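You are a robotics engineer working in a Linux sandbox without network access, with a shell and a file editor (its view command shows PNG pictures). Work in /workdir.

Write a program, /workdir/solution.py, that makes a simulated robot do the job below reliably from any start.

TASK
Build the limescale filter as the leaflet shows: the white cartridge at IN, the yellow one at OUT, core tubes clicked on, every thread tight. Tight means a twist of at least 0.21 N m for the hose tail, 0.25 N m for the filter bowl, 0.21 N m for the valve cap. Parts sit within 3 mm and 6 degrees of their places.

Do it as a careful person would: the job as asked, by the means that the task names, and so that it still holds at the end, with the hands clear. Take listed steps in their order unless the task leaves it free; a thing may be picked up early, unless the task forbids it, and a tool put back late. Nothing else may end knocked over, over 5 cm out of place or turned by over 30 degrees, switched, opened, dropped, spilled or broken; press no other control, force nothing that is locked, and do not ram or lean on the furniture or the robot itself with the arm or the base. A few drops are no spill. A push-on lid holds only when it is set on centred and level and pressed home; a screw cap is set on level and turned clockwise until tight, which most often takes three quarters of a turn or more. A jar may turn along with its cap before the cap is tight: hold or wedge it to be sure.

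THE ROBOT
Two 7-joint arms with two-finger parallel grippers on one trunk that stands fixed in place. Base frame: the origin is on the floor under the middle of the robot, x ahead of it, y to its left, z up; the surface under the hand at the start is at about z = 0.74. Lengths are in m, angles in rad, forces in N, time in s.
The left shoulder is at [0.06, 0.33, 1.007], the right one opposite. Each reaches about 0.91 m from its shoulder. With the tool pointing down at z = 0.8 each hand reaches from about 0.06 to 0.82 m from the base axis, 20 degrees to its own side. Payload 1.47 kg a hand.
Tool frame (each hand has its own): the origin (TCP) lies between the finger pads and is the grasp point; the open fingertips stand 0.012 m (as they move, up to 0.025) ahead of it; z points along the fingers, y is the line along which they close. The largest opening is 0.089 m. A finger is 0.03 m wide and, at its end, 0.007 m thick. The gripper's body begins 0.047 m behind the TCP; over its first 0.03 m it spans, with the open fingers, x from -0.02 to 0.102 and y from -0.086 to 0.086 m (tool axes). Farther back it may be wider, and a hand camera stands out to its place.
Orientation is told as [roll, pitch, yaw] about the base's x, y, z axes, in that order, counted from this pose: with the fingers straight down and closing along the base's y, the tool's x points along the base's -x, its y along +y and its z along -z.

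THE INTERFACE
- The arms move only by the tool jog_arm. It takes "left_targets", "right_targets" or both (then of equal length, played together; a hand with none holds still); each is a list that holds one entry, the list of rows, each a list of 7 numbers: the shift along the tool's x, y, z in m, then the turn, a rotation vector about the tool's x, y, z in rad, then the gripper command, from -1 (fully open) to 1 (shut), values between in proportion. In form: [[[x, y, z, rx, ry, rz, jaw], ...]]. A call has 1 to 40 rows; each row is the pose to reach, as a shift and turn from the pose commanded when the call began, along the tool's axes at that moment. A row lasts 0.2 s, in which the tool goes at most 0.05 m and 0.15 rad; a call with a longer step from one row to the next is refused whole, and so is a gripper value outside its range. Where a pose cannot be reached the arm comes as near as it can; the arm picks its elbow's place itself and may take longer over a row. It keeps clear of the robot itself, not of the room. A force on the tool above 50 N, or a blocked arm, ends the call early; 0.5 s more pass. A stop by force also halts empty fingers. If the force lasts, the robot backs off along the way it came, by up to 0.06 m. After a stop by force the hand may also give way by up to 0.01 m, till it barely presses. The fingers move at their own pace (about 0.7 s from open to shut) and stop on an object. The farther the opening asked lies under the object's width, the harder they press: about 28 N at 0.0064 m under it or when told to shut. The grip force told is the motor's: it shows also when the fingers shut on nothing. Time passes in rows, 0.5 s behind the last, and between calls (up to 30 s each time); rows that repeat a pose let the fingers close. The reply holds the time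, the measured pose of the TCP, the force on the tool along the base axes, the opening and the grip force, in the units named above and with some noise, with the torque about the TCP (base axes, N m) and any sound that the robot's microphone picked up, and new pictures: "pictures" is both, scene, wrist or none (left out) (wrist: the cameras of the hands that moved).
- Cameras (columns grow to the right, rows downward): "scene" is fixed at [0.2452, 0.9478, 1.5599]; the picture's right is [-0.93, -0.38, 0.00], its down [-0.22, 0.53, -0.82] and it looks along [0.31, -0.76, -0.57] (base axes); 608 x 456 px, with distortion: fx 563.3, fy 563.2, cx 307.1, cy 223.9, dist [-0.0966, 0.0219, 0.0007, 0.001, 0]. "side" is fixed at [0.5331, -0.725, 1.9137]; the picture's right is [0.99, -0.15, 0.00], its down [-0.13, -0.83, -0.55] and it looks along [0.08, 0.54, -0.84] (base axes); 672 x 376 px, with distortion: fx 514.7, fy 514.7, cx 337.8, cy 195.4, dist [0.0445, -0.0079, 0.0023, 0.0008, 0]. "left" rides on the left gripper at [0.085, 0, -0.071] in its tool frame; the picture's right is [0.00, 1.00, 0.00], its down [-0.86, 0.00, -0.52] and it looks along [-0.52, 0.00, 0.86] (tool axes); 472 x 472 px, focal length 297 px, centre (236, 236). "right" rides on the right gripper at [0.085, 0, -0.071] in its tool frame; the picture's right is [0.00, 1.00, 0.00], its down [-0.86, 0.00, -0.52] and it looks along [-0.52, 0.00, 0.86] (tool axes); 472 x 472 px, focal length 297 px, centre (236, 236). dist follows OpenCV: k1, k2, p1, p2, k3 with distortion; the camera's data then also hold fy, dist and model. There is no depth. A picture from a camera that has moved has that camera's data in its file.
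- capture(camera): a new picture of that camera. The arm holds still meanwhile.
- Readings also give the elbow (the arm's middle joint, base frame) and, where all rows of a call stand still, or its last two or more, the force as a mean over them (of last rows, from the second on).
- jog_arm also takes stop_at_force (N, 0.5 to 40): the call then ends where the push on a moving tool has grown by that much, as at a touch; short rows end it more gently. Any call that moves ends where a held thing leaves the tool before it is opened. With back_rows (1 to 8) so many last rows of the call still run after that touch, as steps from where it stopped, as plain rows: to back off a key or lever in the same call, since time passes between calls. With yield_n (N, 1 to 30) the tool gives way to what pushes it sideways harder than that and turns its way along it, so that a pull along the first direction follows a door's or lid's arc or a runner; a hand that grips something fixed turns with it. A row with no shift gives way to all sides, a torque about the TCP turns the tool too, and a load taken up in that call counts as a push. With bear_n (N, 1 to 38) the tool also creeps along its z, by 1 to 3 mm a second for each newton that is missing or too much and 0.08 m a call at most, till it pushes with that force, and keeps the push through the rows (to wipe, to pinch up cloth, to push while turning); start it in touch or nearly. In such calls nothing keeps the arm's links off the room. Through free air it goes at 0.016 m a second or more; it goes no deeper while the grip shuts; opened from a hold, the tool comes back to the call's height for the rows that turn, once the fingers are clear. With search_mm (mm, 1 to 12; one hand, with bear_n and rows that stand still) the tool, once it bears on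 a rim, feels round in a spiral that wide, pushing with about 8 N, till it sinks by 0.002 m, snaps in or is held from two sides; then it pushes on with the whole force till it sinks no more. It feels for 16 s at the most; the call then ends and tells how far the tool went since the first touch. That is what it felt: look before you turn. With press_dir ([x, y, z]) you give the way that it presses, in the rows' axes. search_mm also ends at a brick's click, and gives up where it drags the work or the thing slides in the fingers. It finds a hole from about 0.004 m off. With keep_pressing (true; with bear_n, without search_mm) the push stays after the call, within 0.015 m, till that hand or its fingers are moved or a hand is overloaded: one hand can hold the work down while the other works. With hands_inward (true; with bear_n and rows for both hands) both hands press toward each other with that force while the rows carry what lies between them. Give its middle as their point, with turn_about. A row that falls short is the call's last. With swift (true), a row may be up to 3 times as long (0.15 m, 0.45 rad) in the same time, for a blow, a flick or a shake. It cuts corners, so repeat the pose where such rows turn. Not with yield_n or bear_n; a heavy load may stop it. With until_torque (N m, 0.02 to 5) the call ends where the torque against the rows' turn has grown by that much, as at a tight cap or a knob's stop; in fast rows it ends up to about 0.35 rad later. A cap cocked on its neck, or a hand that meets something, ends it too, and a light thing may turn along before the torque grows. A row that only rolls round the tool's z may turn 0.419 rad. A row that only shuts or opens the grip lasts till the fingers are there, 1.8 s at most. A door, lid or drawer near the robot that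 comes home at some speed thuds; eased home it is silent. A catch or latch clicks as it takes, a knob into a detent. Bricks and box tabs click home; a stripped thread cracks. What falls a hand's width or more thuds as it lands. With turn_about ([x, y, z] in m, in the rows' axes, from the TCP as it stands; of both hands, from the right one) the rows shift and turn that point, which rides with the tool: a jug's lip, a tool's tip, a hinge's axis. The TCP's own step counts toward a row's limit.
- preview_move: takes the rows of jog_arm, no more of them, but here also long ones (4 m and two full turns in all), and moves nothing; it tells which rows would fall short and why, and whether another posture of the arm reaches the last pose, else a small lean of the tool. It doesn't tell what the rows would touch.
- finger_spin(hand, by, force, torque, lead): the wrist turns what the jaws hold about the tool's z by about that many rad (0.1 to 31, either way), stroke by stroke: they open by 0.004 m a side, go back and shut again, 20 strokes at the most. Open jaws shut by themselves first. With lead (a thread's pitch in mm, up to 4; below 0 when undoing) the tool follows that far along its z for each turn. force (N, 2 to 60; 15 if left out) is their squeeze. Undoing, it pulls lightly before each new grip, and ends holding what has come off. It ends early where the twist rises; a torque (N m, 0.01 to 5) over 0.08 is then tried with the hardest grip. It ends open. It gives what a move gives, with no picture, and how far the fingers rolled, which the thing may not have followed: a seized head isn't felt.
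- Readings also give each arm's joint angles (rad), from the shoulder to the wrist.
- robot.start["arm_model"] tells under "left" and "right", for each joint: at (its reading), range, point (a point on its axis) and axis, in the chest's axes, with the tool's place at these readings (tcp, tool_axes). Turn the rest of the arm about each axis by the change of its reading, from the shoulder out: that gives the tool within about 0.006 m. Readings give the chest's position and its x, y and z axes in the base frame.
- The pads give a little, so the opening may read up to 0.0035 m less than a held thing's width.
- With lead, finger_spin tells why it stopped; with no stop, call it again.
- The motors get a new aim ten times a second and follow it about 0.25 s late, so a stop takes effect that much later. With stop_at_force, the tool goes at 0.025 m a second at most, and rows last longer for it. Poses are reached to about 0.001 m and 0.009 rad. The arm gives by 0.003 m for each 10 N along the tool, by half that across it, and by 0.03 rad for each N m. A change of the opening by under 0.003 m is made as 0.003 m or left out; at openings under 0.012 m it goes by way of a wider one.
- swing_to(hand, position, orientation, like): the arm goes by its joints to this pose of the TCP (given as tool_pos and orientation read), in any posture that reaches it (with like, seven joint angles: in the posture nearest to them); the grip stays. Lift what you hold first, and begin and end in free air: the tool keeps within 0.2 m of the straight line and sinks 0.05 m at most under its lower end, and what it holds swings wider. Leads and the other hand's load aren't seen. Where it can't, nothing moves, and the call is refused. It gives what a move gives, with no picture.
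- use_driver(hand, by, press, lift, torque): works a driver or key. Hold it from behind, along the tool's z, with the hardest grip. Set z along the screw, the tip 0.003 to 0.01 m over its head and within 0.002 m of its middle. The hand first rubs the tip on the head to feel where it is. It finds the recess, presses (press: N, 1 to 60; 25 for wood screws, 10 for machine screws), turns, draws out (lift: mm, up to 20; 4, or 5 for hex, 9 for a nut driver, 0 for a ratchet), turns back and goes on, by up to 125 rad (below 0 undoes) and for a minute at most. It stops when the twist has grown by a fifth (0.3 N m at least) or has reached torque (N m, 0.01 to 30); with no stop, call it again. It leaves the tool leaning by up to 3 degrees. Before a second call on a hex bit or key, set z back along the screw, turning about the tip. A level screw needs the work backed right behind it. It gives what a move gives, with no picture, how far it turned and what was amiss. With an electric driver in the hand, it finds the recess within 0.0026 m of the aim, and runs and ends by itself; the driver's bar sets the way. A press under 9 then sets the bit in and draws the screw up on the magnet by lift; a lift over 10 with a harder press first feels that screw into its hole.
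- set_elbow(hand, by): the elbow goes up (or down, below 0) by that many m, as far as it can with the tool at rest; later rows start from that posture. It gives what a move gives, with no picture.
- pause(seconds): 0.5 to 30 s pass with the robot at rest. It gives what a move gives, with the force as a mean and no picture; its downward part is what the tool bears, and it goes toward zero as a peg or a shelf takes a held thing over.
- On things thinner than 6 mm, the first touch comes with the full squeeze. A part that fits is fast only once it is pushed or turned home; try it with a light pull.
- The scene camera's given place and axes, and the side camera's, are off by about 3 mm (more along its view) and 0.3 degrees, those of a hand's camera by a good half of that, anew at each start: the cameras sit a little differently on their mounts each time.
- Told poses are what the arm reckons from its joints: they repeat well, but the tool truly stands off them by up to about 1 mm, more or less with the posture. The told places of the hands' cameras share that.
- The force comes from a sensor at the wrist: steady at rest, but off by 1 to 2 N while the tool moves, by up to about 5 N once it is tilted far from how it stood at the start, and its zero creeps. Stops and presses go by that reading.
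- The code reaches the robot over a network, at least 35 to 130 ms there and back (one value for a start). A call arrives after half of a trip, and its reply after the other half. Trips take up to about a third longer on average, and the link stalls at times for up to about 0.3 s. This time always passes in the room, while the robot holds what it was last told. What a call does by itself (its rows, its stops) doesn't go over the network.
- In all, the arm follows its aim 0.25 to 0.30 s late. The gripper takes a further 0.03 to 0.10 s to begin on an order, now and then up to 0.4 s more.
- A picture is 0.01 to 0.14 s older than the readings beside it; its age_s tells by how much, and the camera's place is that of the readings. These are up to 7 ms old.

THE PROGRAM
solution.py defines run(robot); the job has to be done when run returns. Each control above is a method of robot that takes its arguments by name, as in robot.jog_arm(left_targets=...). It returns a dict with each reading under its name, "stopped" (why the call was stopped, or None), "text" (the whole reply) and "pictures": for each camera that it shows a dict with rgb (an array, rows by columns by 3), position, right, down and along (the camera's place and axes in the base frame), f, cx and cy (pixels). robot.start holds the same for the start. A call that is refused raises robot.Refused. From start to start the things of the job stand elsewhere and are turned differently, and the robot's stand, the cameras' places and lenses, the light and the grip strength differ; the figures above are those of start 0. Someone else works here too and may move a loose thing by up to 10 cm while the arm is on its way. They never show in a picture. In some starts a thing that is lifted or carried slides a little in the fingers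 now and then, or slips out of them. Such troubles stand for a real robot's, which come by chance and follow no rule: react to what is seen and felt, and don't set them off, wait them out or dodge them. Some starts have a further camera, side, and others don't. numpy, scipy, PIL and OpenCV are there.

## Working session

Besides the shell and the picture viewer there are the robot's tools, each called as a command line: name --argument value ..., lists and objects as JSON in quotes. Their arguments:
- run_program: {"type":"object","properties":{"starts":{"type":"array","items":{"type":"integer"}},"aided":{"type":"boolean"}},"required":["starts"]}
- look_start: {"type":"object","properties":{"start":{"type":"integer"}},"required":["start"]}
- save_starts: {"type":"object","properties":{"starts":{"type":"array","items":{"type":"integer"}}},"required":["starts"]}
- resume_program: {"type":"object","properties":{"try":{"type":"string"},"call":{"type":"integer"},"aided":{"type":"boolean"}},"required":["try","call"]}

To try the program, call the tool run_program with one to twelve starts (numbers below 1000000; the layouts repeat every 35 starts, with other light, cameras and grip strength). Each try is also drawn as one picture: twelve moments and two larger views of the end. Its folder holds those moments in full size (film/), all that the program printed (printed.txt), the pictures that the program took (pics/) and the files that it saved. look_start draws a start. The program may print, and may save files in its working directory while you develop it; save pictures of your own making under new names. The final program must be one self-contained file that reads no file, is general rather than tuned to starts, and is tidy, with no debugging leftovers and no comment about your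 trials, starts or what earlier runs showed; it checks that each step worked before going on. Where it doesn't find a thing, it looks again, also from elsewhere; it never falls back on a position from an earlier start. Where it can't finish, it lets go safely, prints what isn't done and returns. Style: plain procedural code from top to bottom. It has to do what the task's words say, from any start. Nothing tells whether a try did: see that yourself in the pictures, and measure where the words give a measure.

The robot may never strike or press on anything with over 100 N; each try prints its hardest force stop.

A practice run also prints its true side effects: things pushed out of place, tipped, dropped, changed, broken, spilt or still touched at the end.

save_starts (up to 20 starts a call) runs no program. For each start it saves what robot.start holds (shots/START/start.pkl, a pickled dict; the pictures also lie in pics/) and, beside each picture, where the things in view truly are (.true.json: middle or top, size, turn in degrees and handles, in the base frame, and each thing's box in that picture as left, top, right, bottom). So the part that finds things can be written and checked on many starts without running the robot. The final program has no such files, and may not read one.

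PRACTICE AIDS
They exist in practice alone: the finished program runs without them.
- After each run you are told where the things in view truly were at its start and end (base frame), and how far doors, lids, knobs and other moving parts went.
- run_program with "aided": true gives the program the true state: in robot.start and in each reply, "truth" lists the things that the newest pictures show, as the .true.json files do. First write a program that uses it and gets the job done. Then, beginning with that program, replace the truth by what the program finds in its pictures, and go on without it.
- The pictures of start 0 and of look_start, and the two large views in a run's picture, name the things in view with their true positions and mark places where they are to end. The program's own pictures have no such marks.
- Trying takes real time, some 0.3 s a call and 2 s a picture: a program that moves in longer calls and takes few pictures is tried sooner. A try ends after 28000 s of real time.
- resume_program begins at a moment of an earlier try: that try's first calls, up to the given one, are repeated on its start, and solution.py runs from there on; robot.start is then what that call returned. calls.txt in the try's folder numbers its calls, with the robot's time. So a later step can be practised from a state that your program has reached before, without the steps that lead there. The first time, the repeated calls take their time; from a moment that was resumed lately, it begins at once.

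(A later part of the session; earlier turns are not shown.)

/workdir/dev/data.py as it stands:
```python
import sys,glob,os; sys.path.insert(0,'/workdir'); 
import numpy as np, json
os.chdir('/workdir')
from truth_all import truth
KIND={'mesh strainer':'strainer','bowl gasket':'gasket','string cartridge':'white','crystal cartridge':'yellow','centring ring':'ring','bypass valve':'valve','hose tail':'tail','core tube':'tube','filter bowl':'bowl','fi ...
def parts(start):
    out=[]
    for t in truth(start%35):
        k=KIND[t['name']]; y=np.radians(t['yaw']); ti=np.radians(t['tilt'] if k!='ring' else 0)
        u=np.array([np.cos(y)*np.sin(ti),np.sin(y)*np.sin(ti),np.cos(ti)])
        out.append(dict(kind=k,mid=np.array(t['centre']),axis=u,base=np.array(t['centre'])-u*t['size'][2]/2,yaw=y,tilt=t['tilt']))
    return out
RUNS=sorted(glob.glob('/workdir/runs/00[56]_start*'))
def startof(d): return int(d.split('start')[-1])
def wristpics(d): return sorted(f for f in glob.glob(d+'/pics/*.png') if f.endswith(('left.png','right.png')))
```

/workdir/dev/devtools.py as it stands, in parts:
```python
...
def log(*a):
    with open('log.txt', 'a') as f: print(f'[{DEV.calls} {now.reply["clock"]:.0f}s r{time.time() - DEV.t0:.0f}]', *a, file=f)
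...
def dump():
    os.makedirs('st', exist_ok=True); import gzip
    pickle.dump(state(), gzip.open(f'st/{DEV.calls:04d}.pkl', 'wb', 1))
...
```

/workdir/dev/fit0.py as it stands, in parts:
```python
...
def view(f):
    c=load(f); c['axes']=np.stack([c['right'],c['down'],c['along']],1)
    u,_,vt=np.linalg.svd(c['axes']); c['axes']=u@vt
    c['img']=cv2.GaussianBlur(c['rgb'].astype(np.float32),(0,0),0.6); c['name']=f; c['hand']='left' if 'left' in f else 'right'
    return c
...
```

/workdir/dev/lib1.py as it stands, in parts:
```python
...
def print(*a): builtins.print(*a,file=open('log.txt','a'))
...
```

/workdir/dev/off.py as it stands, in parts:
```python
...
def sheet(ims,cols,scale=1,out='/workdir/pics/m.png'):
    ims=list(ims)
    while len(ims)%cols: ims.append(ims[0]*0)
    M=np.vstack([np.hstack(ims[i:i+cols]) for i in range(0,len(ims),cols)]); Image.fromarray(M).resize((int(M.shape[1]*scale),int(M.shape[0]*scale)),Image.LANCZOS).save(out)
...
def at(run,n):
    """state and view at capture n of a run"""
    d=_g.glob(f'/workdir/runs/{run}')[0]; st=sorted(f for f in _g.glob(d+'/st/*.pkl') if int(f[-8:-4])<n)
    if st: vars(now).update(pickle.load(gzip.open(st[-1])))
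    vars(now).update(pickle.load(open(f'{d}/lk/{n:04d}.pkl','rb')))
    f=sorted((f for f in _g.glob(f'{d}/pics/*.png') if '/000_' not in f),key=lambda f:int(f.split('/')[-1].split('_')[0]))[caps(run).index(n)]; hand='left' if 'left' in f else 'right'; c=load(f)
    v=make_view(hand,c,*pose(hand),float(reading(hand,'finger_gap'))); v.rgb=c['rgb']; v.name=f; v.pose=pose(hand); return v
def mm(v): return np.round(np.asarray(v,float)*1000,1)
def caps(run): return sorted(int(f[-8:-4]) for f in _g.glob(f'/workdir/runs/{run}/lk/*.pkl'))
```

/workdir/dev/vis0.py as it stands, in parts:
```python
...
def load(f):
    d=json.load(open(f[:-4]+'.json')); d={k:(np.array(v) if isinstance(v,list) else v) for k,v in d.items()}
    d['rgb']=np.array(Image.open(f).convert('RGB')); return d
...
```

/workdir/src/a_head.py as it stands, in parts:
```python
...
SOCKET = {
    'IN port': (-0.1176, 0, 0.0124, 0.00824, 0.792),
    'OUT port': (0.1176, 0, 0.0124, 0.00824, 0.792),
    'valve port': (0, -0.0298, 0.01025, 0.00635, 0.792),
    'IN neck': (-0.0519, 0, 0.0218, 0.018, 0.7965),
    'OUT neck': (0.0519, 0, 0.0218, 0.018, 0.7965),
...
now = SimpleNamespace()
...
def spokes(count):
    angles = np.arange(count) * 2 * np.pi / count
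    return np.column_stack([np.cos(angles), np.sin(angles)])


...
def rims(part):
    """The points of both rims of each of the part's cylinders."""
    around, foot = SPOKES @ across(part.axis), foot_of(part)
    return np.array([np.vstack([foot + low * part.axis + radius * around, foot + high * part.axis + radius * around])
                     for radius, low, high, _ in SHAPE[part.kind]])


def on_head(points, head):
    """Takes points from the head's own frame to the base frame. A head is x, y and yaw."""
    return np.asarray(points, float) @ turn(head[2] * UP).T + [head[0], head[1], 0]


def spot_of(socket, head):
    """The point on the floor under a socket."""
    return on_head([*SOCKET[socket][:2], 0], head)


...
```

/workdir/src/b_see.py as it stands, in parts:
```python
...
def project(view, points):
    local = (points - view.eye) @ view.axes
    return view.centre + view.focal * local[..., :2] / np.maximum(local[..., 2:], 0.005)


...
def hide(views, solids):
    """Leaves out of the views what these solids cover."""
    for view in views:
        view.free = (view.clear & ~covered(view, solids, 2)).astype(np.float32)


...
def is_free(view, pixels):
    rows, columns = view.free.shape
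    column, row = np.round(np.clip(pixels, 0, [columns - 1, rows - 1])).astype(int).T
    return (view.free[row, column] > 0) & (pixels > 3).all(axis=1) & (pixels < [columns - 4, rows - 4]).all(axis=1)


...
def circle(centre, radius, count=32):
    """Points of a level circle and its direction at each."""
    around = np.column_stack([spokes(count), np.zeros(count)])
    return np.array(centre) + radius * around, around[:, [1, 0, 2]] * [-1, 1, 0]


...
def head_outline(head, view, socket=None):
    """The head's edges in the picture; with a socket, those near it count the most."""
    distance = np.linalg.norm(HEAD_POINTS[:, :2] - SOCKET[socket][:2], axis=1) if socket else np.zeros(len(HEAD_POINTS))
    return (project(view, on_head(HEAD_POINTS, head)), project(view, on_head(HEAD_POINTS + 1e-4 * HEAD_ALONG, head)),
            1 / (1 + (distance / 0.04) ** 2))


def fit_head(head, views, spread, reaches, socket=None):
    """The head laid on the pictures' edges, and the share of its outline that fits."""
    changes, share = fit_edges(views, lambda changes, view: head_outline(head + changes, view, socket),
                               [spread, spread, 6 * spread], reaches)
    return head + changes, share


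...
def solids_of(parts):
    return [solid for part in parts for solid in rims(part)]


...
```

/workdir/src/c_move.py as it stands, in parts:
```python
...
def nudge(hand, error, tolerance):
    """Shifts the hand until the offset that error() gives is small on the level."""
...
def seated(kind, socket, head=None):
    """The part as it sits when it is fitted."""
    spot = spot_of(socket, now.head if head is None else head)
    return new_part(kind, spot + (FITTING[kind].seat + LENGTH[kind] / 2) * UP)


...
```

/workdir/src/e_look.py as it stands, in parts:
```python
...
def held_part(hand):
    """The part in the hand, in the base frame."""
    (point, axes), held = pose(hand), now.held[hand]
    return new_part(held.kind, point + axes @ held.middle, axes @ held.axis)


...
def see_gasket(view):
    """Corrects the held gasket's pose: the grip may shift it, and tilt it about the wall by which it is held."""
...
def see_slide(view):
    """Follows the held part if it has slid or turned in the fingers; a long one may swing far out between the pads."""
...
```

View /workdir/pics/m.png

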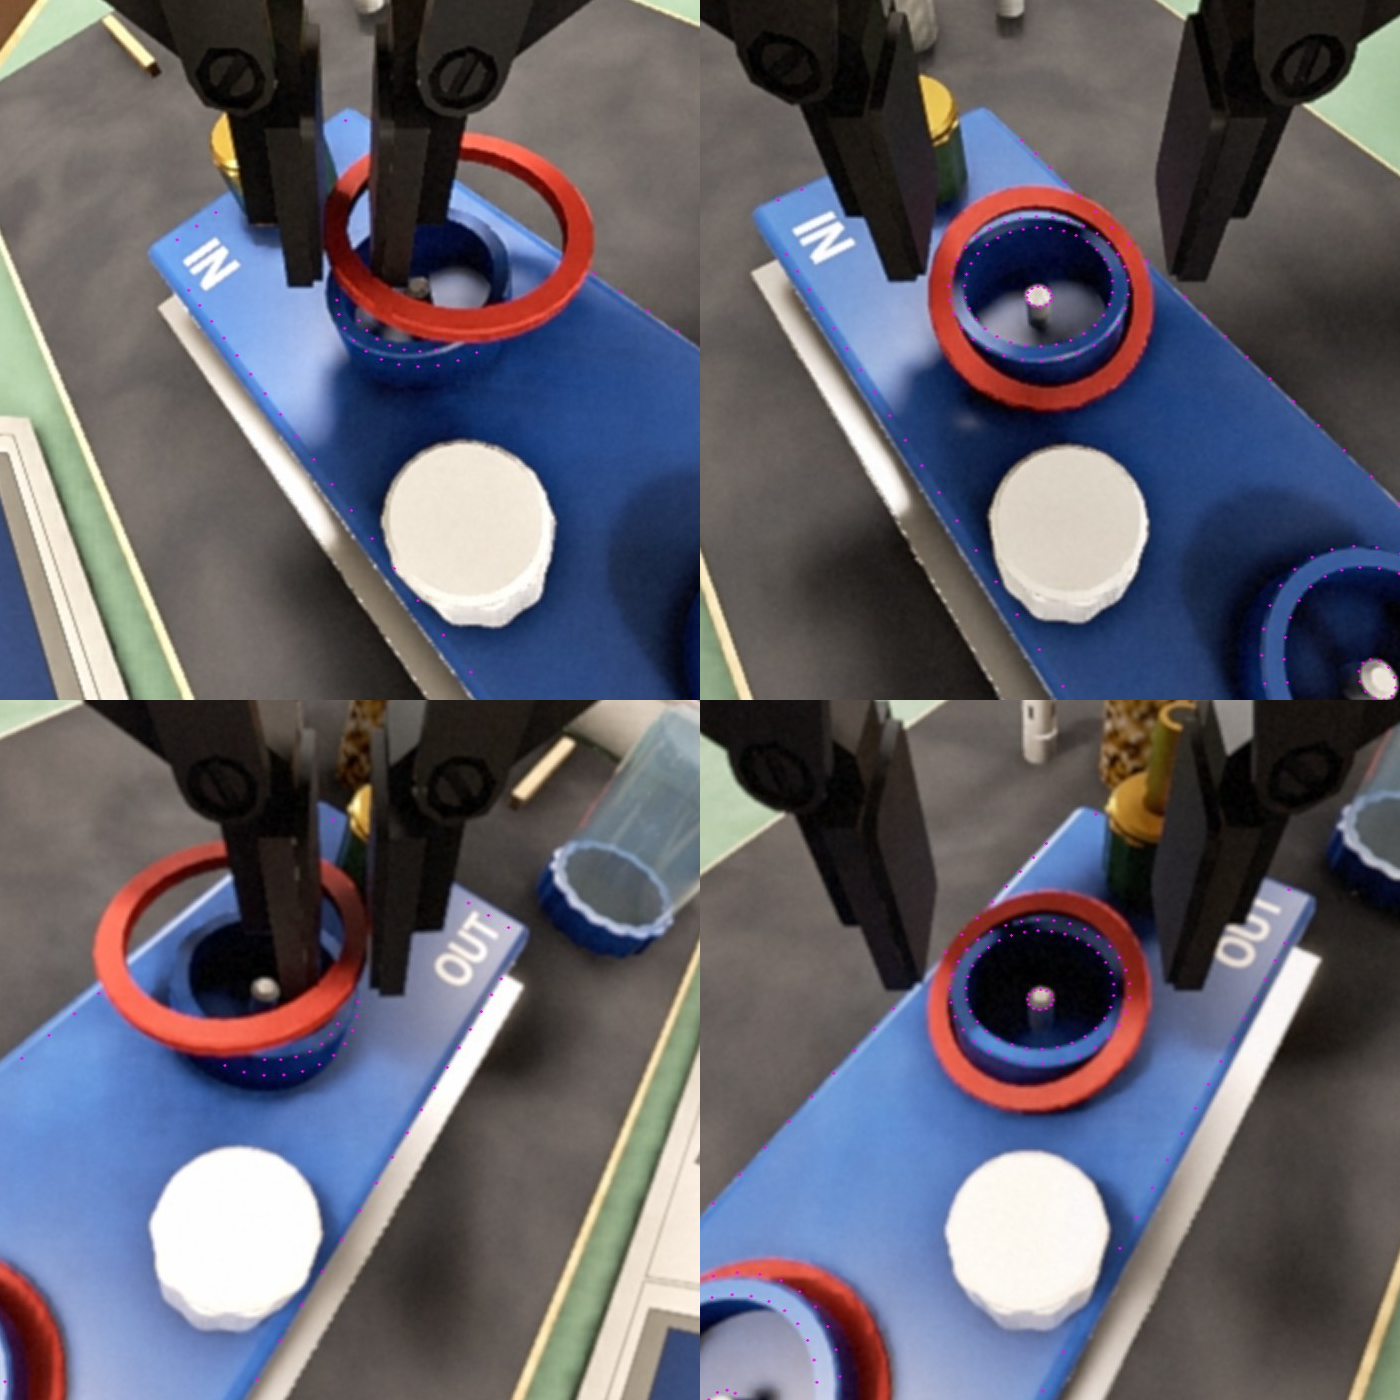

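```bash
cd /workdir && python3 - <<'E'
import glob,re
for d in sorted(glob.glob('runs/03[0-4]_*')):
    try: L=open(d+'/log.txt').read()
    except: continue
    for m in re.finditer(r'held (\[.*?\]) .*\n.*head ([\d.]+) (\[.*?\]).*\n(?:.*nudge.*\n)?.*hooked (\[.*?\]) (\[.*?\])\n.*head ([\d.]+) (\[.*?\]).*\n.*seated gasket (\[.*?\]) ([\d.]+) \[ *([-\d.]+)((?:.*\n)*?).*=====',L):
        g=m.groups(); tips=re.findall(r'gasket tips ([\d.]+)',g[10])
        print(d[5:], g[1],g[2],'hook',g[3],g[4],'after',g[6],'seat %.2f'%(float(g[8])+float(g[9])),tips)
E
```

```text
030_start224 0.7 [-0.8  0.5  0. ] hook [-0.4 -1.8  0.8] [-2.1  2.3 -1.3] after [1.2 1.1 0. ] seat 1.68 []
030_start224 0.7 [1.2 1.  0. ] hook [-0.4  2.7  0.4] [ 0.4 -3.6 -0. ] after [0.2 0.8 0. ] seat 1.53 []
030_start225 0.68 [0.3 0.5 0. ] hook [-0.2  1.9  0.2] [-0.9 -3.5 -1. ] after [0.3 0.1 0. ] seat 1.51 []
030_start225 0.71 [-0.3 -0.8  0. ] hook [ 0.3 -2.2  0.2] [-0.7  2.2  0.6] after [ 0.1 -0.1  0. ] seat 1.53 []
030_start229 0.5 [-0.6 -2.   0. ] hook [-0.1 -1.4  1.5] [-2.2  3.1 -3.3] after [-0.4  1.   0. ] seat 1.64 []
030_start229 0.44 [-1.6 -1.4  0. ] hook [-0.7 -0.6  1.8] [ 0.2  1.2 -2.4] after [ 0.6 -0.1  0. ] seat 1.37 []
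030_start240 0.77 [-0.2  0.6  0. ] hook [ 0.2 -2.1 -0.4] [-1.3  3.9 -1.6] after [ 0.1 -0.7  0. ] seat 1.64 []
030_start240 0.73 [ 0.3 -0.1  0. ] hook [ 0.4 -1.9  0.7] [-1.1  2.9 -0.9] after [-0.1 -0.1  0. ] seat 1.49 []
031_start246 0.7 [-0.6 -0.2  0. ] hook [-0.2  2.7  0.9] [-1.4 -3.8 -2.4] after [-0.2 -0.4  0. ] seat 1.01 ['785.5']
031_start246 0.6 [ 1.1 -0.8  0. ] hook [1.1 2.4 0.3] [-0.5 -5.1 -2.7] after [-0.7  0.2  0. ] seat 1.54 []
031_start250 0.68 [0.2 0.1 0. ] hook [-0.  -2.5  0.1] [-1.6  3.3 -2.6] after [-0.1  0.4  0. ] seat 1.60 []
031_start250 0.81 [-0.2 -2.4  0. ] hook [-0.4  2.4  0.8] [-0.2 -4.3 -1.2] after [-0.4  0.7  0. ] seat 1.31 []
031_start253 0.77 [0.4 0.6 0. ] hook [0.  2.2 1. ] [-1.4 -3.3 -2.4] after [-0.1 -0.1  0. ] seat 1.53 []
031_start253 0.83 [ 0.4 -0.7  0. ] hook [-0.4 -2.2  0.4] [-0.9  2.8 -0.7] after [-0.1 -0.2  0. ] seat 1.67 []
031_start258 0.84 [-0.5  1.1  0. ] hook [ 0.1 -2.6  0.3] [-2.8  4.4 -1.8] after [ 0.  -0.6  0. ] seat 1.66 []
031_start258 0.45 [-0.1 -0.   0. ] hook [-0.3  0.5  0.8] [ 0.5 -1.1 -2. ] after [1.9 0.5 0. ] seat 1.56 []
031_start267 0.73 [ 0.4 -1.3  0. ] hook [-0.  -2.9  1.2] [-2.6  5.4 -3.6] after [-0.6  0.   0. ] seat 1.67 []
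031_start267 0.72 [ 0.1 -0.4  0. ] hook [-0.1 -1.7  0.5] [-1.3  3.5 -1.1] after [-0.1  0.3  0. ] seat 1.64 []
031_start272 0.68 [-2.1 -1.5  0. ] hook [ 0.1  2.1 -0.3] [-1.  -4.3 -1.6] after [-0.3  0.1  0. ] seat 1.49 []
031_start272 0.5 [0.1 1.  0. ] hook [-0.3  1.   1. ] [-1.2 -1.5 -3.3] after [1.8 0.5 0. ] seat 1.50 []
031_start276 0.68 [-0.2  6.   0. ] hook [-0.5  2.1  0.4] [-1.2 -2.5 -3.5] after [0.7 0.3 0. ] seat 1.51 []
031_start276 0.68 [ 0.5 -4.3  0. ] hook [-0.8 -1.9  1.2] [-1.4  3.1 -2.9] after [-0.  1.  0.] seat 1.12 ['801.3', '801.1', '801.5', '785.4']
031_start279 0.62 [-1.7  1.   0. ] hook [0.1 2.6 1.2] [-2.2 -5.  -3.7] after [0.4 0.5 0. ] seat 1.38 []
031_start279 0.76 [ 2.5 -2.2  0. ] hook [-0.4  2.3  0.6] [-1.4 -4.2 -1.1] after [-0.2  0.1  0. ] seat 0.84 ['784.7']
032_start280 0.58 [0.1 1.8 0. ] hook [-0.2 -2.2  1. ] [-2.3  3.4 -3.9] after [-0.5  0.6  0. ] seat 1.72 []
032_start280 0.81 [ 1.6 -2.9  0. ] hook [-0.1  2.7 -0.1] [-2.4 -4.3 -1.5] after [-0.4  0.5  0. ] seat 1.56 []
032_start286 0.78 [-1.2 -1.9  0. ] hook [-0.7  2.7  1.7] [-1.1 -5.5 -3.7] after [-0.   0.3  0. ] seat 1.58 []
032_start286 0.64 [-1.2  0.3  0. ] hook [-0.4 -1.8  0.2] [-0.6  5.8  2. ] after [ 0.9 -0.6  0. ] seat 1.62 []
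032_start294 0.63 [0.2 1.7 0. ] hook [0.1 1.4 0.3] [-1.9 -4.  -2. ] after [ 0.4 -0.6  0. ] seat 1.26 ['784.8']
032_start294 0.64 [-0.9 -1.6  0. ] hook [ 0.1  2.  -0.3] [-3.1 -3.7 -1.9] after [-0.1 -0.1  0. ] seat 1.63 []
032_start295 0.71 [-0.4  0.   0. ] hook [-0.3 -2.5  0.6] [-2.8  4.  -1.6] after [-0.2 -0.1  0. ] seat 1.74 []
032_start295 0.73 [-0.  -0.1  0. ] hook [-0.  -3.   0.3] [-1.9  3.1  0.2] after [ 0.3 -0.   0. ] seat 1.63 []
032_start296 0.68 [0.8 1.5 0. ] hook [ 0.5 -2.3 -0.1] [-1.4  3.4 -1.1] after [-0.3 -0.2  0. ] seat 1.66 []
032_start296 0.65 [ 0.1 -0.7  0. ] hook [-0.9 -3.2  1. ] [-1.7  4.7 -1.9] after [-0.5 -1.   0. ] seat 1.59 []
032_start298 0.57 [1.2 1.8 0. ] hook [-0.7 -2.6  0.3] [-2.5  5.5 -2.9] after [-0.5 -0.6  0. ] seat 1.50 []
032_start298 0.86 [-1.7 -0.2  0. ] hook [-0.4  2.   0. ] [-0.8 -3.4 -0.7] after [0.1 0.3 0. ] seat 1.47 []
032_start299 0.43 [-2.2  0.6  0. ] hook [-1.6 -4.4  0.9] [-1.9  5.3 -4. ] after [-0.5 -2.8  0. ] seat 1.76 []
032_start299 0.86 [ 0.3 -0.8  0. ] hook [0.2 2.2 1.7] [ 0.9 -5.4 -3.5] after [-0.5  0.   0. ] seat 0.59 ['785.5']
032_start300 0.7 [-2.1  1.2  0. ] hook [0.1 2.1 1.2] [-3.7 -4.5 -4.8] after [-0.5 -0.1  0. ] seat 1.59 []
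032_start300 0.87 [ 2.1 -1.2  0. ] hook [-0.3  2.5  1.7] [-2.  -4.  -3.3] after [-0.4  0.1  0. ] seat 1.58 []
032_start305 0.67 [ 1.  -1.5  0. ] hook [-0.7  2.6  0.8] [-1.9 -4.8 -3.1] after [0.2 0.1 0. ] seat 1.64 []
032_start305 0.59 [-0.2  1.2  0. ] hook [-0.1 -2.2  1.5] [ 1.8  2.4 -2.4] after [-0.1 -0.4  0. ] seat 1.70 []
032_start306 0.85 [0.8 0.  0. ] hook [-0.5 -2.3  0.3] [-1.5  4.6 -1.5] after [ 0.  -0.8  0. ] seat 1.68 []
032_start306 0.53 [0.9 1.6 0. ] hook [ 0.4  2.8 -0.4] [-0.5 -7.3 -2.9] after [-1.1 -0.5  0. ] seat 1.37 []
032_start309 0.82 [ 0.2 -1.1  0. ] hook [-0.  -2.6  0.8] [-1.3  4.  -3.6] after [-0.4 -0.3  0. ] seat 1.66 []
032_start309 0.67 [-3.9  3.8  0. ] hook [-3.1 -3.2  2.1] [ 1.1  7.4 -5.6] after [ 1.8 -3.4  0. ] seat 0.37 ['797.1']
033_start289 0.65 [2.1 0.  0. ] hook [-0.2 -2.1  1. ] [-1.3  3.2 -2.9] after [0.  0.5 0. ] seat 1.66 []
033_start289 0.65 [-1.2 -1.   0. ] hook [-0.1  3.2 -0.1] [ 0.3 -3.9 -0. ] after [-0.4  0.8  0. ] seat 1.33 []
033_start299 0.54 [-2.3  0.5  0. ] hook [-0.7 -1.9  0.6] [-1.7  2.6 -1.7] after [ 0.4 -0.3  0. ] seat 1.75 []
033_start299 0.73 [-0.1 -1.2  0. ] hook [0.5 2.4 1.3] [ 0.2 -6.8 -3.9] after [-0.2  0.2  0. ] seat 1.67 []
033_start336 0.37 [ 1.  -1.2  0. ] hook [-0.   4.1  1.9] [-3.8 -3.9 -2. ] after [-0.8  0.2  0. ] seat 1.05 ['799.0', '796.8']
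033_start336 0.63 [0.4 0.6 0. ] hook [-0.2 -1.5  0.4] [ 0.3  4.5 -1. ] after [ 0.8 -0.3  0. ] seat 1.71 []
033_start338 0.62 [0.  1.4 0. ] hook [-0.5 -2.3  1. ] [-1.6  4.7 -3.2] after [ 0.9 -0.8  0. ] seat 1.64 []
033_start338 0.72 [-0.3  0.   0. ] hook [-0.  -2.6  0.6] [-2.1  3.1 -1.7] after [0.1 0.3 0. ] seat 1.67 []
033_start339 0.57 [ 0.7 -1.5  0. ] hook [-0.2 -2.6  0.2] [-1.9  6.9 -3.2] after [-0.6  0.1  0. ] seat 1.58 []
033_start339 0.52 [1.5 2.  0. ] hook [0.5 0.7 0.7] [-0.6 -1.   1. ] after [-1.5 -1.8  0. ] seat 0.72 ['800.6']
033_start347 0.51 [ 4.2 -2.7  0. ] hook [-0.4  2.1  1.2] [-3.6 -6.6 -4.3] after [-0.8 -0.2  0. ] seat 1.60 []
033_start347 0.6 [-0.2  3.   0. ] hook [ 0.1 -1.9  1.4] [-0.6  3.1 -1.4] after [0.1 0.1 0. ] seat 1.65 []
034_start364 0.59 [-1.   3.8  0. ] hook [-0.5  0.5  0.3] [-0.7 -1.6  0.2] after [1.1 0.3 0. ] seat 0.49 ['794.9', '785.5']
034_start364 0.55 [ 0.5 -1.6  0. ] hook [0.2 3.  0.4] [-1.6 -4.1 -1.6] after [-0.9 -0.1  0. ] seat 1.07 ['801.5', '795.6']
034_start371 0.53 [ 2.1 -1.7  0. ] hook [-0.4  1.6  0.5] [ 0.4 -3.9 -1. ] after [-0.3 -0.2  0. ] seat 1.49 []
034_start371 0.56 [0.9 0.9 0. ] hook [ 1.2 -3.2  1.1] [-4.2  6.4 -4. ] after [-1.9  0.6  0. ] seat 1.61 []
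034_start374 0.79 [ 1.  -0.7  0. ] hook [ 0.8 -2.3  0.2] [-0.2  5.  -2.5] after [ 0.1 -0.2  0. ] seat 1.47 []
034_start374 0.61 [0.4 0.1 0. ] hook [ 0.7  1.  -0.6] [ 0.9 -1.2 -0. ] after [-0.4  0.1  0. ] seat 1.39 []
034_start378 0.65 [0.2 0.4 0. ] hook [-0.1 -0.6  0.5] [ 0.4 -0.1 -0.7] after [2.2 0.2 0. ] seat 1.71 []
034_start378 0.61 [-1.8  0.5  0. ] hook [ 0.1  1.9 -0. ] [-2.  -2.8 -1.6] after [0.3 0.8 0. ] seat 1.28 []
034_start382 0.4 [1.3 0.9 0. ] hook [0.5 1.3 1.9] [-2.6 -1.5 -2.2] after [ 0.8 -3.7  0. ] seat 1.11 ['794.1', '786.7', '801.0', '785.0']
034_start382 0.36 [ 1.6 -0.2  0. ] hook [ 0.3 -4.6  2.1] [-4.4  7.  -5. ] after [-2.4  2.8  0. ] seat 0.84 ['795.6', '789.3', '800.6', '786.8']
```

```bash
cd /workdir/dev && cat > t66.py <<'E'
import off
from off import *
import glob as _g, re, sys
from multiprocessing import Pool
def wall_of(g):
    outer = rims(g)[0].reshape(2, -1, 3)
    ring = np.concatenate([outer, g.middle + (outer - g.middle) * 0.79])
    return list(np.concatenate([ring, np.roll(ring, 1, axis=1)]).transpose(1, 0, 2))
def est(view,socket,mask,head0,mode):
    parts = now.loose + [seated(*step) for step in now.fitted if step[0] != 'gasket']
    hide([view], solids_of(parts) + mask)
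    if mode==0:
        head, share = fit_head(head0, [view], 0.002, (5, 4, 3, 2, 1.5))
        if share < 0.55:
            moved, moved_share = fit_head(head0, [view], 0.006, (16, 12, 8, 6, 4, 3, 2, 1.5))
            if moved_share > share + 0.1: head, share = moved, moved_share
    else:
        G=[fit_head(head0, [view], 0.002, (5, 4, 3, 2, 1.5))]
        if G[0][1]<mode:
            G+=[fit_head(head0, [view], 0.006, (16, 12, 8, 6, 4, 3, 2, 1.5))]+[fit_head(head0+[x,y,0], [view], 0.002, (5, 4, 3, 2, 1.5)) for x,y in 0.004*spokes(6)]
        head,share=max(G,key=lambda g:g[1])
    return fit_head(head, [view], 0.001, (2, 1.5), socket)[0],share
def one(d):
    run=d.split('/')[-1]; out=[]
    try: L=open(d+'/log.txt').read()
    except: return out
    C=caps(run)
    for m in re.finditer(r'===== fit gasket (\w+ neck)(?:.*\n)*?\[(\d+) .*head .*\n(?:.*nudge.*\n)?.*hooked.*\n\[(\d+) ',L):
        socket,n,k=m.group(1),int(m.group(2)),int(m.group(3))
        try: at(run,min(c for c in C if c>k))
        except ValueError: continue
        v=at(run,k); after=est(v,socket,[],now.head,0.99)[0]
        v=at(run,n); see_gasket(v); g=held_part(v.hand); h0=now.head
        r=[mm(np.linalg.norm(spot_of(socket,h0)-spot_of(socket,after)))]
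        for mask,mode in (solids_of([g]),0),(wall_of(g),0),(solids_of([g]),0.99),(wall_of(g),0.99):
            h,s=est(v,socket,mask,h0,mode); r+=[mm(np.linalg.norm(spot_of(socket,h)-spot_of(socket,after))),round(s,2)]
        out.append((run,[float(x) for x in r]))
    return out
with Pool(2) as P: R=sum(P.map(one,sorted(_g.glob('/workdir/runs/03[1-4]_*'))),[])
for run,r in R:
    if max(r[1::2])>1.3: print(run,r)
A=np.array([r for _,r in R]); print(len(A),A.mean(0).round(2))
E
timeout 570 python3 t66.py
```

```text
032_start280 [2.6, 0.7, 0.81, 3.5, 0.4, 0.7, 0.81, 0.7, 0.81]
032_start298 [1.3, 0.9, 0.57, 0.5, 0.59, 2.1, 0.61, 0.5, 0.59]
032_start299 [3.5, 2.8, 0.43, 2.6, 0.33, 0.3, 0.78, 0.4, 0.73]
032_start305 [0.6, 0.6, 0.59, 0.1, 0.56, 2.5, 0.63, 2.6, 0.58]
032_start306 [1.2, 1.2, 0.53, 0.3, 0.42, 1.9, 0.54, 1.7, 0.5]
032_start309 [2.3, 3.9, 0.67, 3.6, 0.57, 3.4, 0.69, 3.7, 0.57]
033_start336 [0.5, 1.2, 0.37, 0.4, 0.47, 3.5, 0.42, 0.4, 0.47]
033_start338 [1.0, 1.2, 0.62, 0.9, 0.68, 1.9, 0.69, 0.9, 0.68]
033_start339 [0.2, 2.5, 0.52, 2.3, 0.47, 2.5, 0.55, 2.3, 0.5]
034_start364 [3.3, 2.4, 0.59, 0.7, 0.49, 0.8, 0.69, 0.8, 0.61]
034_start371 [1.8, 2.0, 0.56, 2.1, 0.44, 3.9, 0.57, 0.7, 0.61]
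034_start374 [0.2, 0.5, 0.61, 0.3, 0.58, 1.5, 0.64, 0.3, 0.58]
034_start378 [2.4, 2.3, 0.65, 0.4, 0.71, 0.4, 0.8, 0.4, 0.71]
034_start382 [3.6, 4.0, 0.4, 0.1, 0.63, 0.5, 0.61, 0.1, 0.63]
034_start382 [2.8, 3.9, 0.36, 0.4, 0.54, 0.4, 0.47, 0.6, 0.57]
60 [1.74 0.94 0.66 0.66 0.63 0.9  0.7  0.62 0.66]
```

```bash
cd /workdir/dev && sed -e '/^def one/,$d' t66.py > t67.py && cat >> t67.py <<'E'
ims=[]
for run in ['032_start305','032_start309','033_start339','032_start306']:
    L=open(f'/workdir/runs/{run}/log.txt').read()
    for m in re.finditer(r'===== fit gasket (\w+ neck)(?:.*\n)*?\[(\d+) .*head .*\n(?:.*nudge.*\n)?.*hooked.*\n\[(\d+) ',L):
        socket,n,k=m.group(1),int(m.group(2)),int(m.group(3))
        v=at(run,k); after=est(v,socket,[],now.head,0.99)[0]
        v=at(run,n); see_gasket(v); g=held_part(v.hand); h0=now.head
        h,s=est(v,socket,wall_of(g),h0,0.99)
        if np.linalg.norm(spot_of(socket,h)-spot_of(socket,after))<0.0015: continue
        z=1.5; im=cv2.resize((255*(v.rgb/255.)**0.7).astype(np.uint8),None,fx=z,fy=z,interpolation=cv2.INTER_CUBIC)
        for hh,col in (h,(255,0,255)),(after,(255,255,0)):
            q,_,w=head_outline(hh,v)
            for a in q[is_free(v,q)]: cv2.circle(im,tuple(((a+0.17)*z*16).round().astype(int)),14,col,-1,cv2.LINE_AA,4)
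        ims.append(im[::-1,::-1]); print(run,socket,v.hand,s,fit_head(after,[v],0.001,(2,1.5))[1])
sheet(ims,2)
E
python3 t67.py
```

```text
032_start305 OUT neck left 0.5752706822151182 0.5419089869508285
032_start309 OUT neck right 0.5743398450194718 0.3500490207098487
033_start339 OUT neck left 0.4957219196775883 0.40078299016262486
032_start306 OUT neck right 0.4985542102773284 0.3937661539762989
```

View /workdir/pics/m.png

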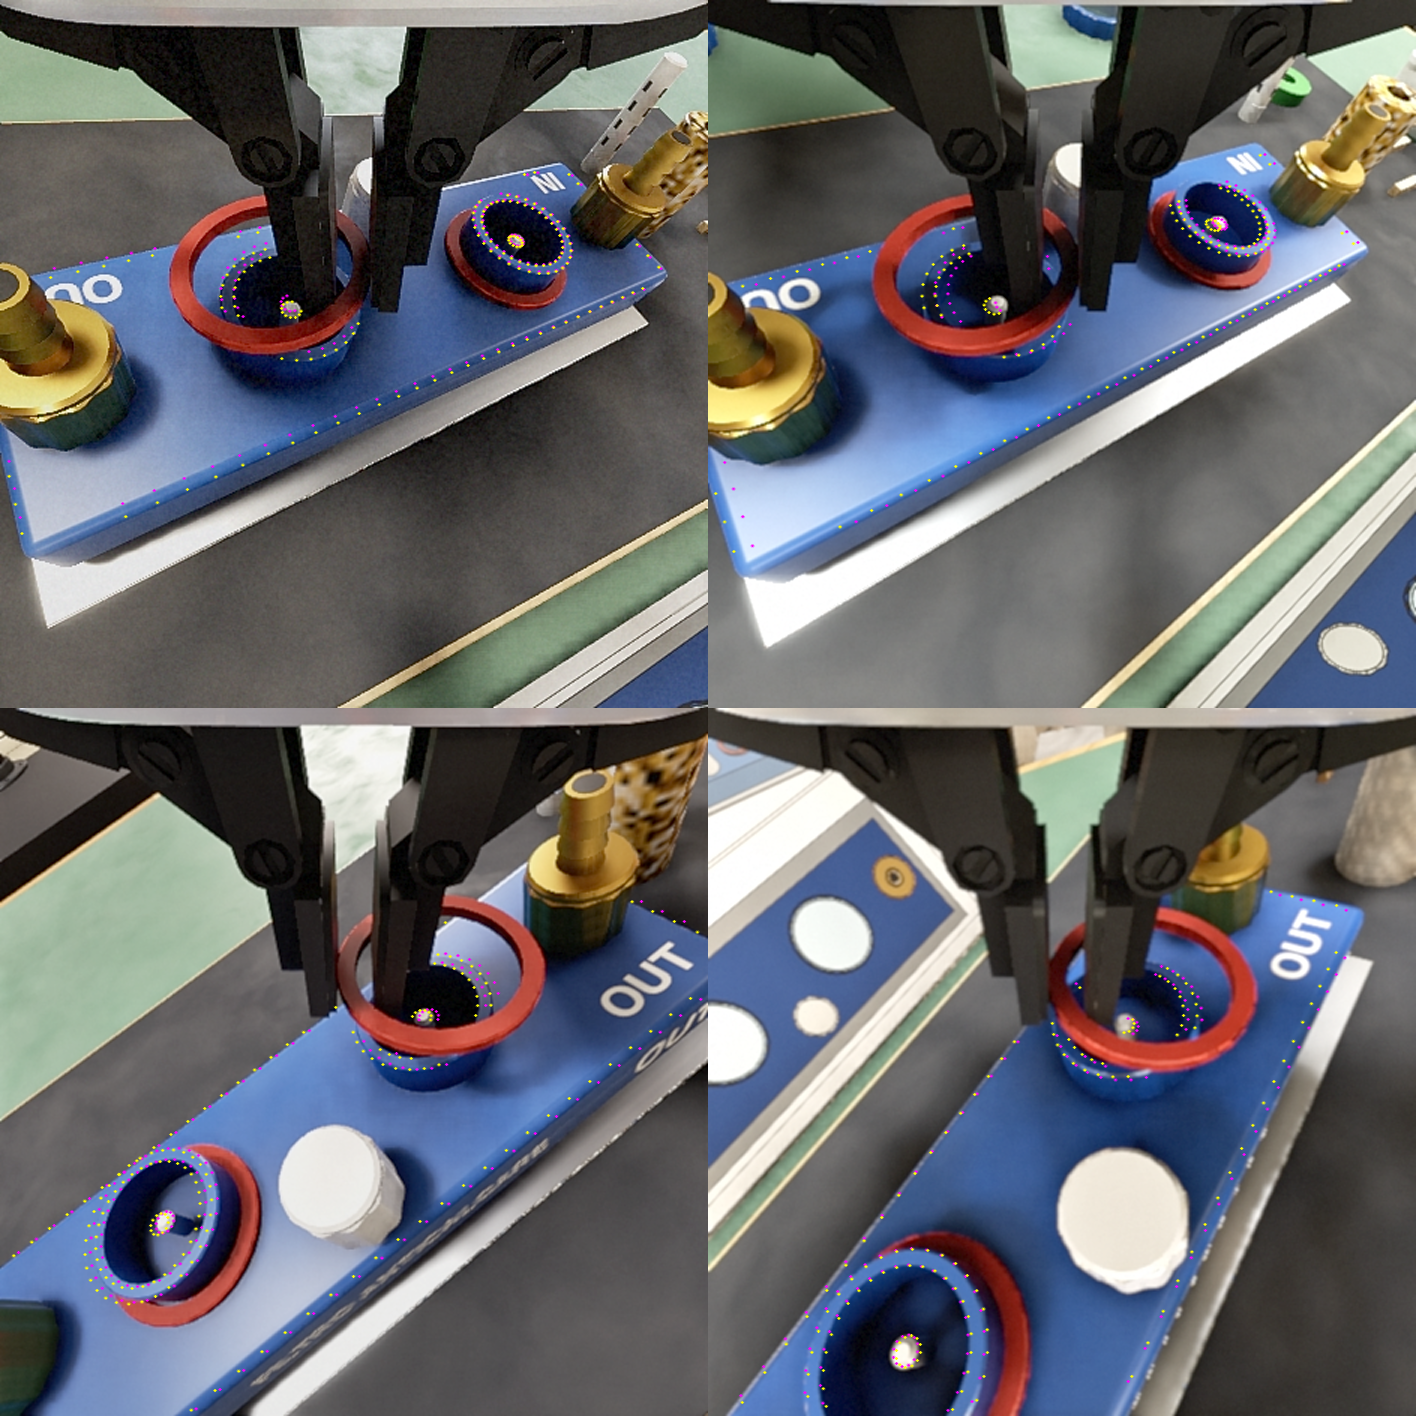

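```bash
cd /workdir/dev && sed -e '/^def est/,$d' t66.py > t68.py && cat >> t68.py <<'E'
def prep(view,mask):
    parts = now.loose + [seated(*step) for step in now.fitted if step[0] != 'gasket']
    hide([view], solids_of(parts) + mask)
def old(view,socket,head0):
    head, share = fit_head(head0, [view], 0.002, (5, 4, 3, 2, 1.5))
    if share < 0.55:
        moved, moved_share = fit_head(head0, [view], 0.006, (16, 12, 8, 6, 4, 3, 2, 1.5))
        if moved_share > share + 0.1: head, share = moved, moved_share
    return fit_head(head, [view], 0.001, (2, 1.5), socket)
def about(head,socket,dx,dy,dyaw):
    h=head+[0,0,dyaw]; return h+(spot_of(socket,head)-spot_of(socket,h))+[dx,dy,0]
def multi(view,socket,head0):
    G=[fit_head(head0, [view], 0.002, (5, 4, 3, 2, 1.5)),fit_head(head0, [view], 0.006, (16, 12, 8, 6, 4, 3, 2, 1.5))]
    G+=[fit_head(head0+[x,y,0], [view], 0.002, (5, 4, 3, 2, 1.5)) for x,y in 0.003*spokes(6)]
    G+=[fit_head(head0+[x,y,0], [view], 0.002, (5, 4, 3, 2, 1.5),socket) for x,y in [(0,0),*0.003*spokes(6)]]
    out=[]
    for h,s in G:
        h2,s2=fit_head(h,[view],0.001,(2,1.5),socket)
        pins=on_head([[SOCKET[n][0],0,0.791] for n in ('IN neck','OUT neck')],h2); b=[]
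        for p in pins:
            px=project(view,p+np.column_stack([0.002*spokes(8),np.zeros(8)])); 
            b.append(cv2.remap(view.image,px[None].astype(np.float32),None,cv2.INTER_LINEAR)[0].min(axis=1).mean()/255 if is_free(view,px).all() else np.nan)
        out.append((spot_of(socket,h2)[:2],fit_head(h,[view],0.001,(1.5,))[1],s2,b[socket=='OUT neck'],b[socket!='OUT neck']))
    return out
def one(d):
    run=d.split('/')[-1]; out=[]
    try: L=open(d+'/log.txt').read()
    except: return out
    C=caps(run)
    for m in re.finditer(r'===== fit gasket (\w+ neck)(?:.*\n)*?\[(\d+) .*head .*\n(?:.*nudge.*\n)?.*hooked.*\n\[(\d+) ',L):
        socket,n,k=m.group(1),int(m.group(2)),int(m.group(3))
        v=at(run,k); prep(v,[]); t=time.time(); A=multi(v,socket,now.head); t=time.time()-t
        v=at(run,n); see_gasket(v); g=held_part(v.hand); h0=now.head; prep(v,wall_of(g))
        out.append((run,socket,spot_of(socket,h0)[:2],A,multi(v,socket,h0),t))
    return out
with Pool(2) as P: R=sum(P.map(one,sorted(_g.glob('/workdir/runs/03[1-4]_*'))),[])
pickle.dump(R,open('/tmp/t68.pkl','wb'))
E
timeout 570 python3 t68.py; cat > t69.py <<'E'
import pickle,numpy as np
R=pickle.load(open('/tmp/t68.pkl','rb')); print(len(R),'time',np.mean([r[-1] for r in R]))
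nz=lambda x: 0 if np.isnan(x) else x
rules={'first':lambda G,p:G[0],'share':lambda G,p:max(G,key=lambda g:g[1]),'wshare':lambda G,p:max(G,key=lambda g:g[2]),'both':lambda G,p:max(G,key=lambda g:g[1]+g[2]),
 'w+pin':lambda G,p:max(G,key=lambda g:g[2]+0.5*nz(g[3])),'w+prior':lambda G,p:max(G,key=lambda g:g[2]-20*np.linalg.norm(g[0]-p)),
 'both+prior':lambda G,p:max(G,key=lambda g:g[1]+g[2]-40*np.linalg.norm(g[0]-p)),
 'share8':lambda G,p:max(G[:8],key=lambda g:g[1]),'w8':lambda G,p:max(G[:8],key=lambda g:g[2]),'w7':lambda G,p:max(G[8:],key=lambda g:g[2])}
for name,f in rules.items():
    e=np.array([np.linalg.norm(f(B,p)[0]-max(A,key=lambda g:g[2]+0.5*nz(g[3]))[0])*1000 for _,_,p,A,B,_ in R])
    print(name,e.mean().round(2),np.sort(e)[-7:].round(1))
E
python3 t69.py
```

```text
60 time 0.16434680223464965
first 0.96 [2.6 3.5 3.6 3.6 3.6 3.9 4.5]
share 0.59 [0.9 1.3 1.4 1.6 2.3 2.6 3.6]
wshare 0.46 [0.8 0.8 0.8 0.9 1.  1.1 2. ]
both 0.52 [0.8 0.8 0.9 1.1 1.3 2.  3.6]
w+pin 0.47 [0.8 0.8 0.8 0.9 1.  1.1 2. ]
w+prior 0.45 [0.8 0.8 0.8 0.8 0.9 1.1 2. ]
both+prior 0.51 [0.8 0.8 0.8 0.9 1.1 2.  3.8]
share8 0.6 [0.9 1.3 1.4 1.6 2.3 2.6 3.6]
w8 0.48 [0.8 0.8 0.9 1.  1.1 1.3 1.8]
w7 0.47 [0.8 0.8 0.8 0.8 0.9 1.1 2. ]
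```

```bash
cd /workdir/dev && sed -e '/^def one/,$d' t68.py > t70.py && cat >> t70.py <<'E'
def one(d):
    run=d.split('/')[-1]; out=[]
    try: L=open(d+'/log.txt').read()
    except: return out
    for blk in L.split('===== ')[1:]:
        m=re.match(r'fit (.*) (\w+ (?:neck|port))',blk)
        if not m or 'TROUBLE' in blk or 'search' in blk or 'pulled' in blk or m.group(1)=='gasket': continue
        kind,socket=m.groups(); H=[int(x) for x in re.findall(r'\[(\d+) [^\]]*\]    head \d',blk)]
        if len(H)<2: continue
        v=at(run,H[-1]); prep(v,[]); A=multi(v,socket,now.head); Ao=spot_of(socket,old(v,socket,now.head)[0])[:2]
        v=at(run,H[0])
        if not now.held[v.hand]: continue
        see_slide(v); h0=now.head; prep(v,solids_of([held_part(v.hand)]))
        out.append((run,kind,spot_of(socket,h0)[:2],A,multi(v,socket,h0),Ao,spot_of(socket,old(v,socket,h0)[0])[:2]))
    return out
with Pool(2) as P: R=sum(P.map(one,sorted(_g.glob('/workdir/runs/03[2-4]_*')),1),[])
pickle.dump(R,open('/tmp/t70.pkl','wb'))
E
timeout 570 python3 t70.py; sed -e '/^for name/,$d' -e 's/t68/t70/' -e "s/,'time'.*/)/" t69.py > t71.py; cat >> t71.py <<'E'
for kinds in (['valve','strainer'],['cap','tail'],['tube'],['white cartridge','yellow cartridge','ring'],['bowl']):
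    S=[r for r in R if r[1] in kinds]; print(kinds,len(S))
    e=np.array([np.linalg.norm(r[5]-r[6])*1000 for r in S]); print('   old',e.mean().round(2),np.sort(e)[-6:].round(1))
    for name in 'share8','w8','w+prior','both+prior':
        f=rules[name]; e=np.array([np.linalg.norm(f(B,p)[0]-f(A,f(B,p)[0])[0])*1000 for _,_,p,A,B,_,_ in S])
        print('  ',name,e.mean().round(2),np.sort(e)[-6:].round(1))
E
python3 t71.py
```

```text
220
['valve', 'strainer'] 57
   old 0.47 [1.1 1.1 1.5 1.5 2.4 2.6]
   share8 0.45 [0.8 1.1 1.3 1.5 2.4 2.4]
   w8 0.41 [0.8 0.8 1.1 1.2 1.5 2.4]
   w+prior 0.37 [0.7 0.8 0.8 1.1 1.5 1.6]
   both+prior 0.37 [0.7 0.7 0.8 1.1 1.2 1.5]
['cap', 'tail'] 36
   old 1.0 [1.6 1.7 1.7 2.6 2.7 3.5]
   share8 1.04 [2.  2.1 2.4 2.5 3.  3.2]
   w8 1.0 [1.7 1.7 2.  2.4 3.  3.2]
   w+prior 0.98 [1.6 1.7 2.  2.5 2.7 3.5]
   both+prior 0.92 [1.4 1.6 1.7 2.  2.7 3.5]
['tube'] 37
   old 0.3 [0.4 0.5 0.6 0.6 0.6 0.7]
   share8 0.3 [0.5 0.5 0.6 0.6 0.6 0.7]
   w8 0.3 [0.5 0.5 0.6 0.6 0.6 0.7]
   w+prior 0.3 [0.4 0.5 0.6 0.6 0.6 0.7]
   both+prior 0.3 [0.5 0.5 0.6 0.6 0.6 0.7]
['white cartridge', 'yellow cartridge', 'ring'] 69
   old 0.59 [1.2 1.3 1.4 1.6 2.1 2.2]
   share8 0.93 [2.8 3.  3.5 3.7 4.2 5.1]
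   w8 0.78 [2.2 2.5 2.8 3.7 3.7 4. ]
   w+prior 0.58 [1.1 1.2 1.4 1.8 2.5 3.7]
   both+prior 0.62 [1.2 1.4 1.8 2.5 3.7 3.7]
['bowl'] 21
   old 1.17 [1.7 1.8 1.8 2.  2.1 2.2]
   share8 1.66 [2.1 2.1 2.4 2.9 3.  5. ]
   w8 1.87 [2.4 2.7 3.  3.6 4.4 6.2]
   w+prior 1.2 [1.3 1.4 1.4 1.9 2.  3. ]
   both+prior 1.21 [1.4 1.4 1.5 1.7 2.  3. ]
```

```bash
cd /workdir/dev && cat > t72.py <<'E'
import pickle,numpy as np
G0=pickle.load(open('/tmp/t68.pkl','rb')); R=pickle.load(open('/tmp/t70.pkl','rb'))
nz=lambda x: 0 if np.isnan(x) else x
def rule(idx,lam,ref):
    def f(G,p):
        c=G[0][0] if ref else p
        return max([G[i] for i in idx],key=lambda g:g[2]-lam*np.linalg.norm(g[0]-c))
    return f
for name,idx in ('8',range(8)),('1+7',[0,1,*range(8,15)]),('all',range(15)):
  for ref in 0,1:
    for lam in 20,35,50:
        f=rule(idx,lam,ref); s=f'{name} ref{ref} {lam}: '
        e=np.array([np.linalg.norm(f(B,p)[0]-max(A,key=lambda g:g[2]+0.5*nz(g[3]))[0])*1000 for _,_,p,A,B,_ in G0]); s+=f'gas {e.mean():.2f} {(e>1.5).sum()} {e.max():.1f}'
        for kinds in (['valve','strainer'],['cap','tail'],['white cartridge','yellow cartridge','ring'],['bowl']):
            e=np.array([np.linalg.norm(f(B,p)[0]-f(A,f(B,p)[0])[0])*1000 for _,k,p,A,B,_,_ in R if k in kinds]); s+=f' | {kinds[0][:3]} {e.mean():.2f} {(e>1.5).sum()} {e.max():.1f}'
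        print(s)
E
python3 t72.py
```

```text
8 ref0 20: gas 0.47 1 1.8 | val 0.38 0 1.5 | cap 0.91 5 3.0 | whi 0.73 7 3.7 | bow 1.22 5 3.0
8 ref0 35: gas 0.47 1 1.8 | val 0.38 0 1.5 | cap 0.89 5 3.0 | whi 0.71 6 3.7 | bow 1.11 4 3.0
8 ref0 50: gas 0.47 1 1.8 | val 0.38 0 1.5 | cap 0.84 4 3.0 | whi 0.63 5 2.8 | bow 1.11 4 3.0
8 ref1 20: gas 0.47 1 1.8 | val 0.41 1 2.4 | cap 1.00 6 3.2 | whi 0.74 7 3.7 | bow 1.42 6 6.2
8 ref1 35: gas 0.47 1 1.8 | val 0.41 1 2.4 | cap 0.98 6 3.0 | whi 0.70 6 3.7 | bow 1.15 5 3.0
8 ref1 50: gas 0.46 1 1.8 | val 0.41 1 2.4 | cap 0.95 6 3.0 | whi 0.65 5 3.7 | bow 1.24 6 3.0
1+7 ref0 20: gas 0.46 1 2.0 | val 0.38 1 1.6 | cap 0.97 6 3.5 | whi 0.52 1 2.4 | bow 1.24 4 3.0
1+7 ref0 35: gas 0.45 1 2.0 | val 0.38 1 1.6 | cap 0.96 6 3.2 | whi 0.52 1 2.4 | bow 1.23 4 3.0
1+7 ref0 50: gas 0.45 1 2.0 | val 0.39 0 1.5 | cap 0.84 4 3.2 | whi 0.48 0 1.4 | bow 1.17 3 3.0
1+7 ref1 20: gas 0.46 1 2.0 | val 0.41 2 2.4 | cap 0.99 7 3.2 | whi 0.65 5 3.8 | bow 1.27 4 3.0
1+7 ref1 35: gas 0.46 1 2.0 | val 0.41 2 2.4 | cap 1.00 7 3.2 | whi 0.59 2 3.8 | bow 1.20 3 3.0
1+7 ref1 50: gas 0.46 1 2.0 | val 0.40 1 2.4 | cap 1.02 7 3.2 | whi 0.57 2 2.2 | bow 1.25 3 3.0
all ref0 20: gas 0.45 1 2.0 | val 0.37 1 1.6 | cap 0.98 6 3.5 | whi 0.58 3 3.7 | bow 1.20 3 3.0
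all ref0 35: gas 0.45 1 2.0 | val 0.38 1 1.6 | cap 0.96 6 3.2 | whi 0.58 3 3.7 | bow 1.20 3 2.9
all ref0 50: gas 0.46 1 2.0 | val 0.39 0 1.5 | cap 0.84 4 3.2 | whi 0.52 2 2.5 | bow 1.12 2 2.9
all ref1 20: gas 0.45 1 2.0 | val 0.41 2 2.4 | cap 0.97 6 3.2 | whi 0.65 5 3.7 | bow 1.23 3 3.0
all ref1 35: gas 0.46 1 2.0 | val 0.41 2 2.4 | cap 0.97 6 3.2 | whi 0.64 4 3.7 | bow 1.17 2 3.0
all ref1 50: gas 0.46 1 2.0 | val 0.40 1 2.4 | cap 0.96 5 3.2 | whi 0.62 3 3.7 | bow 1.24 3 3.0
```

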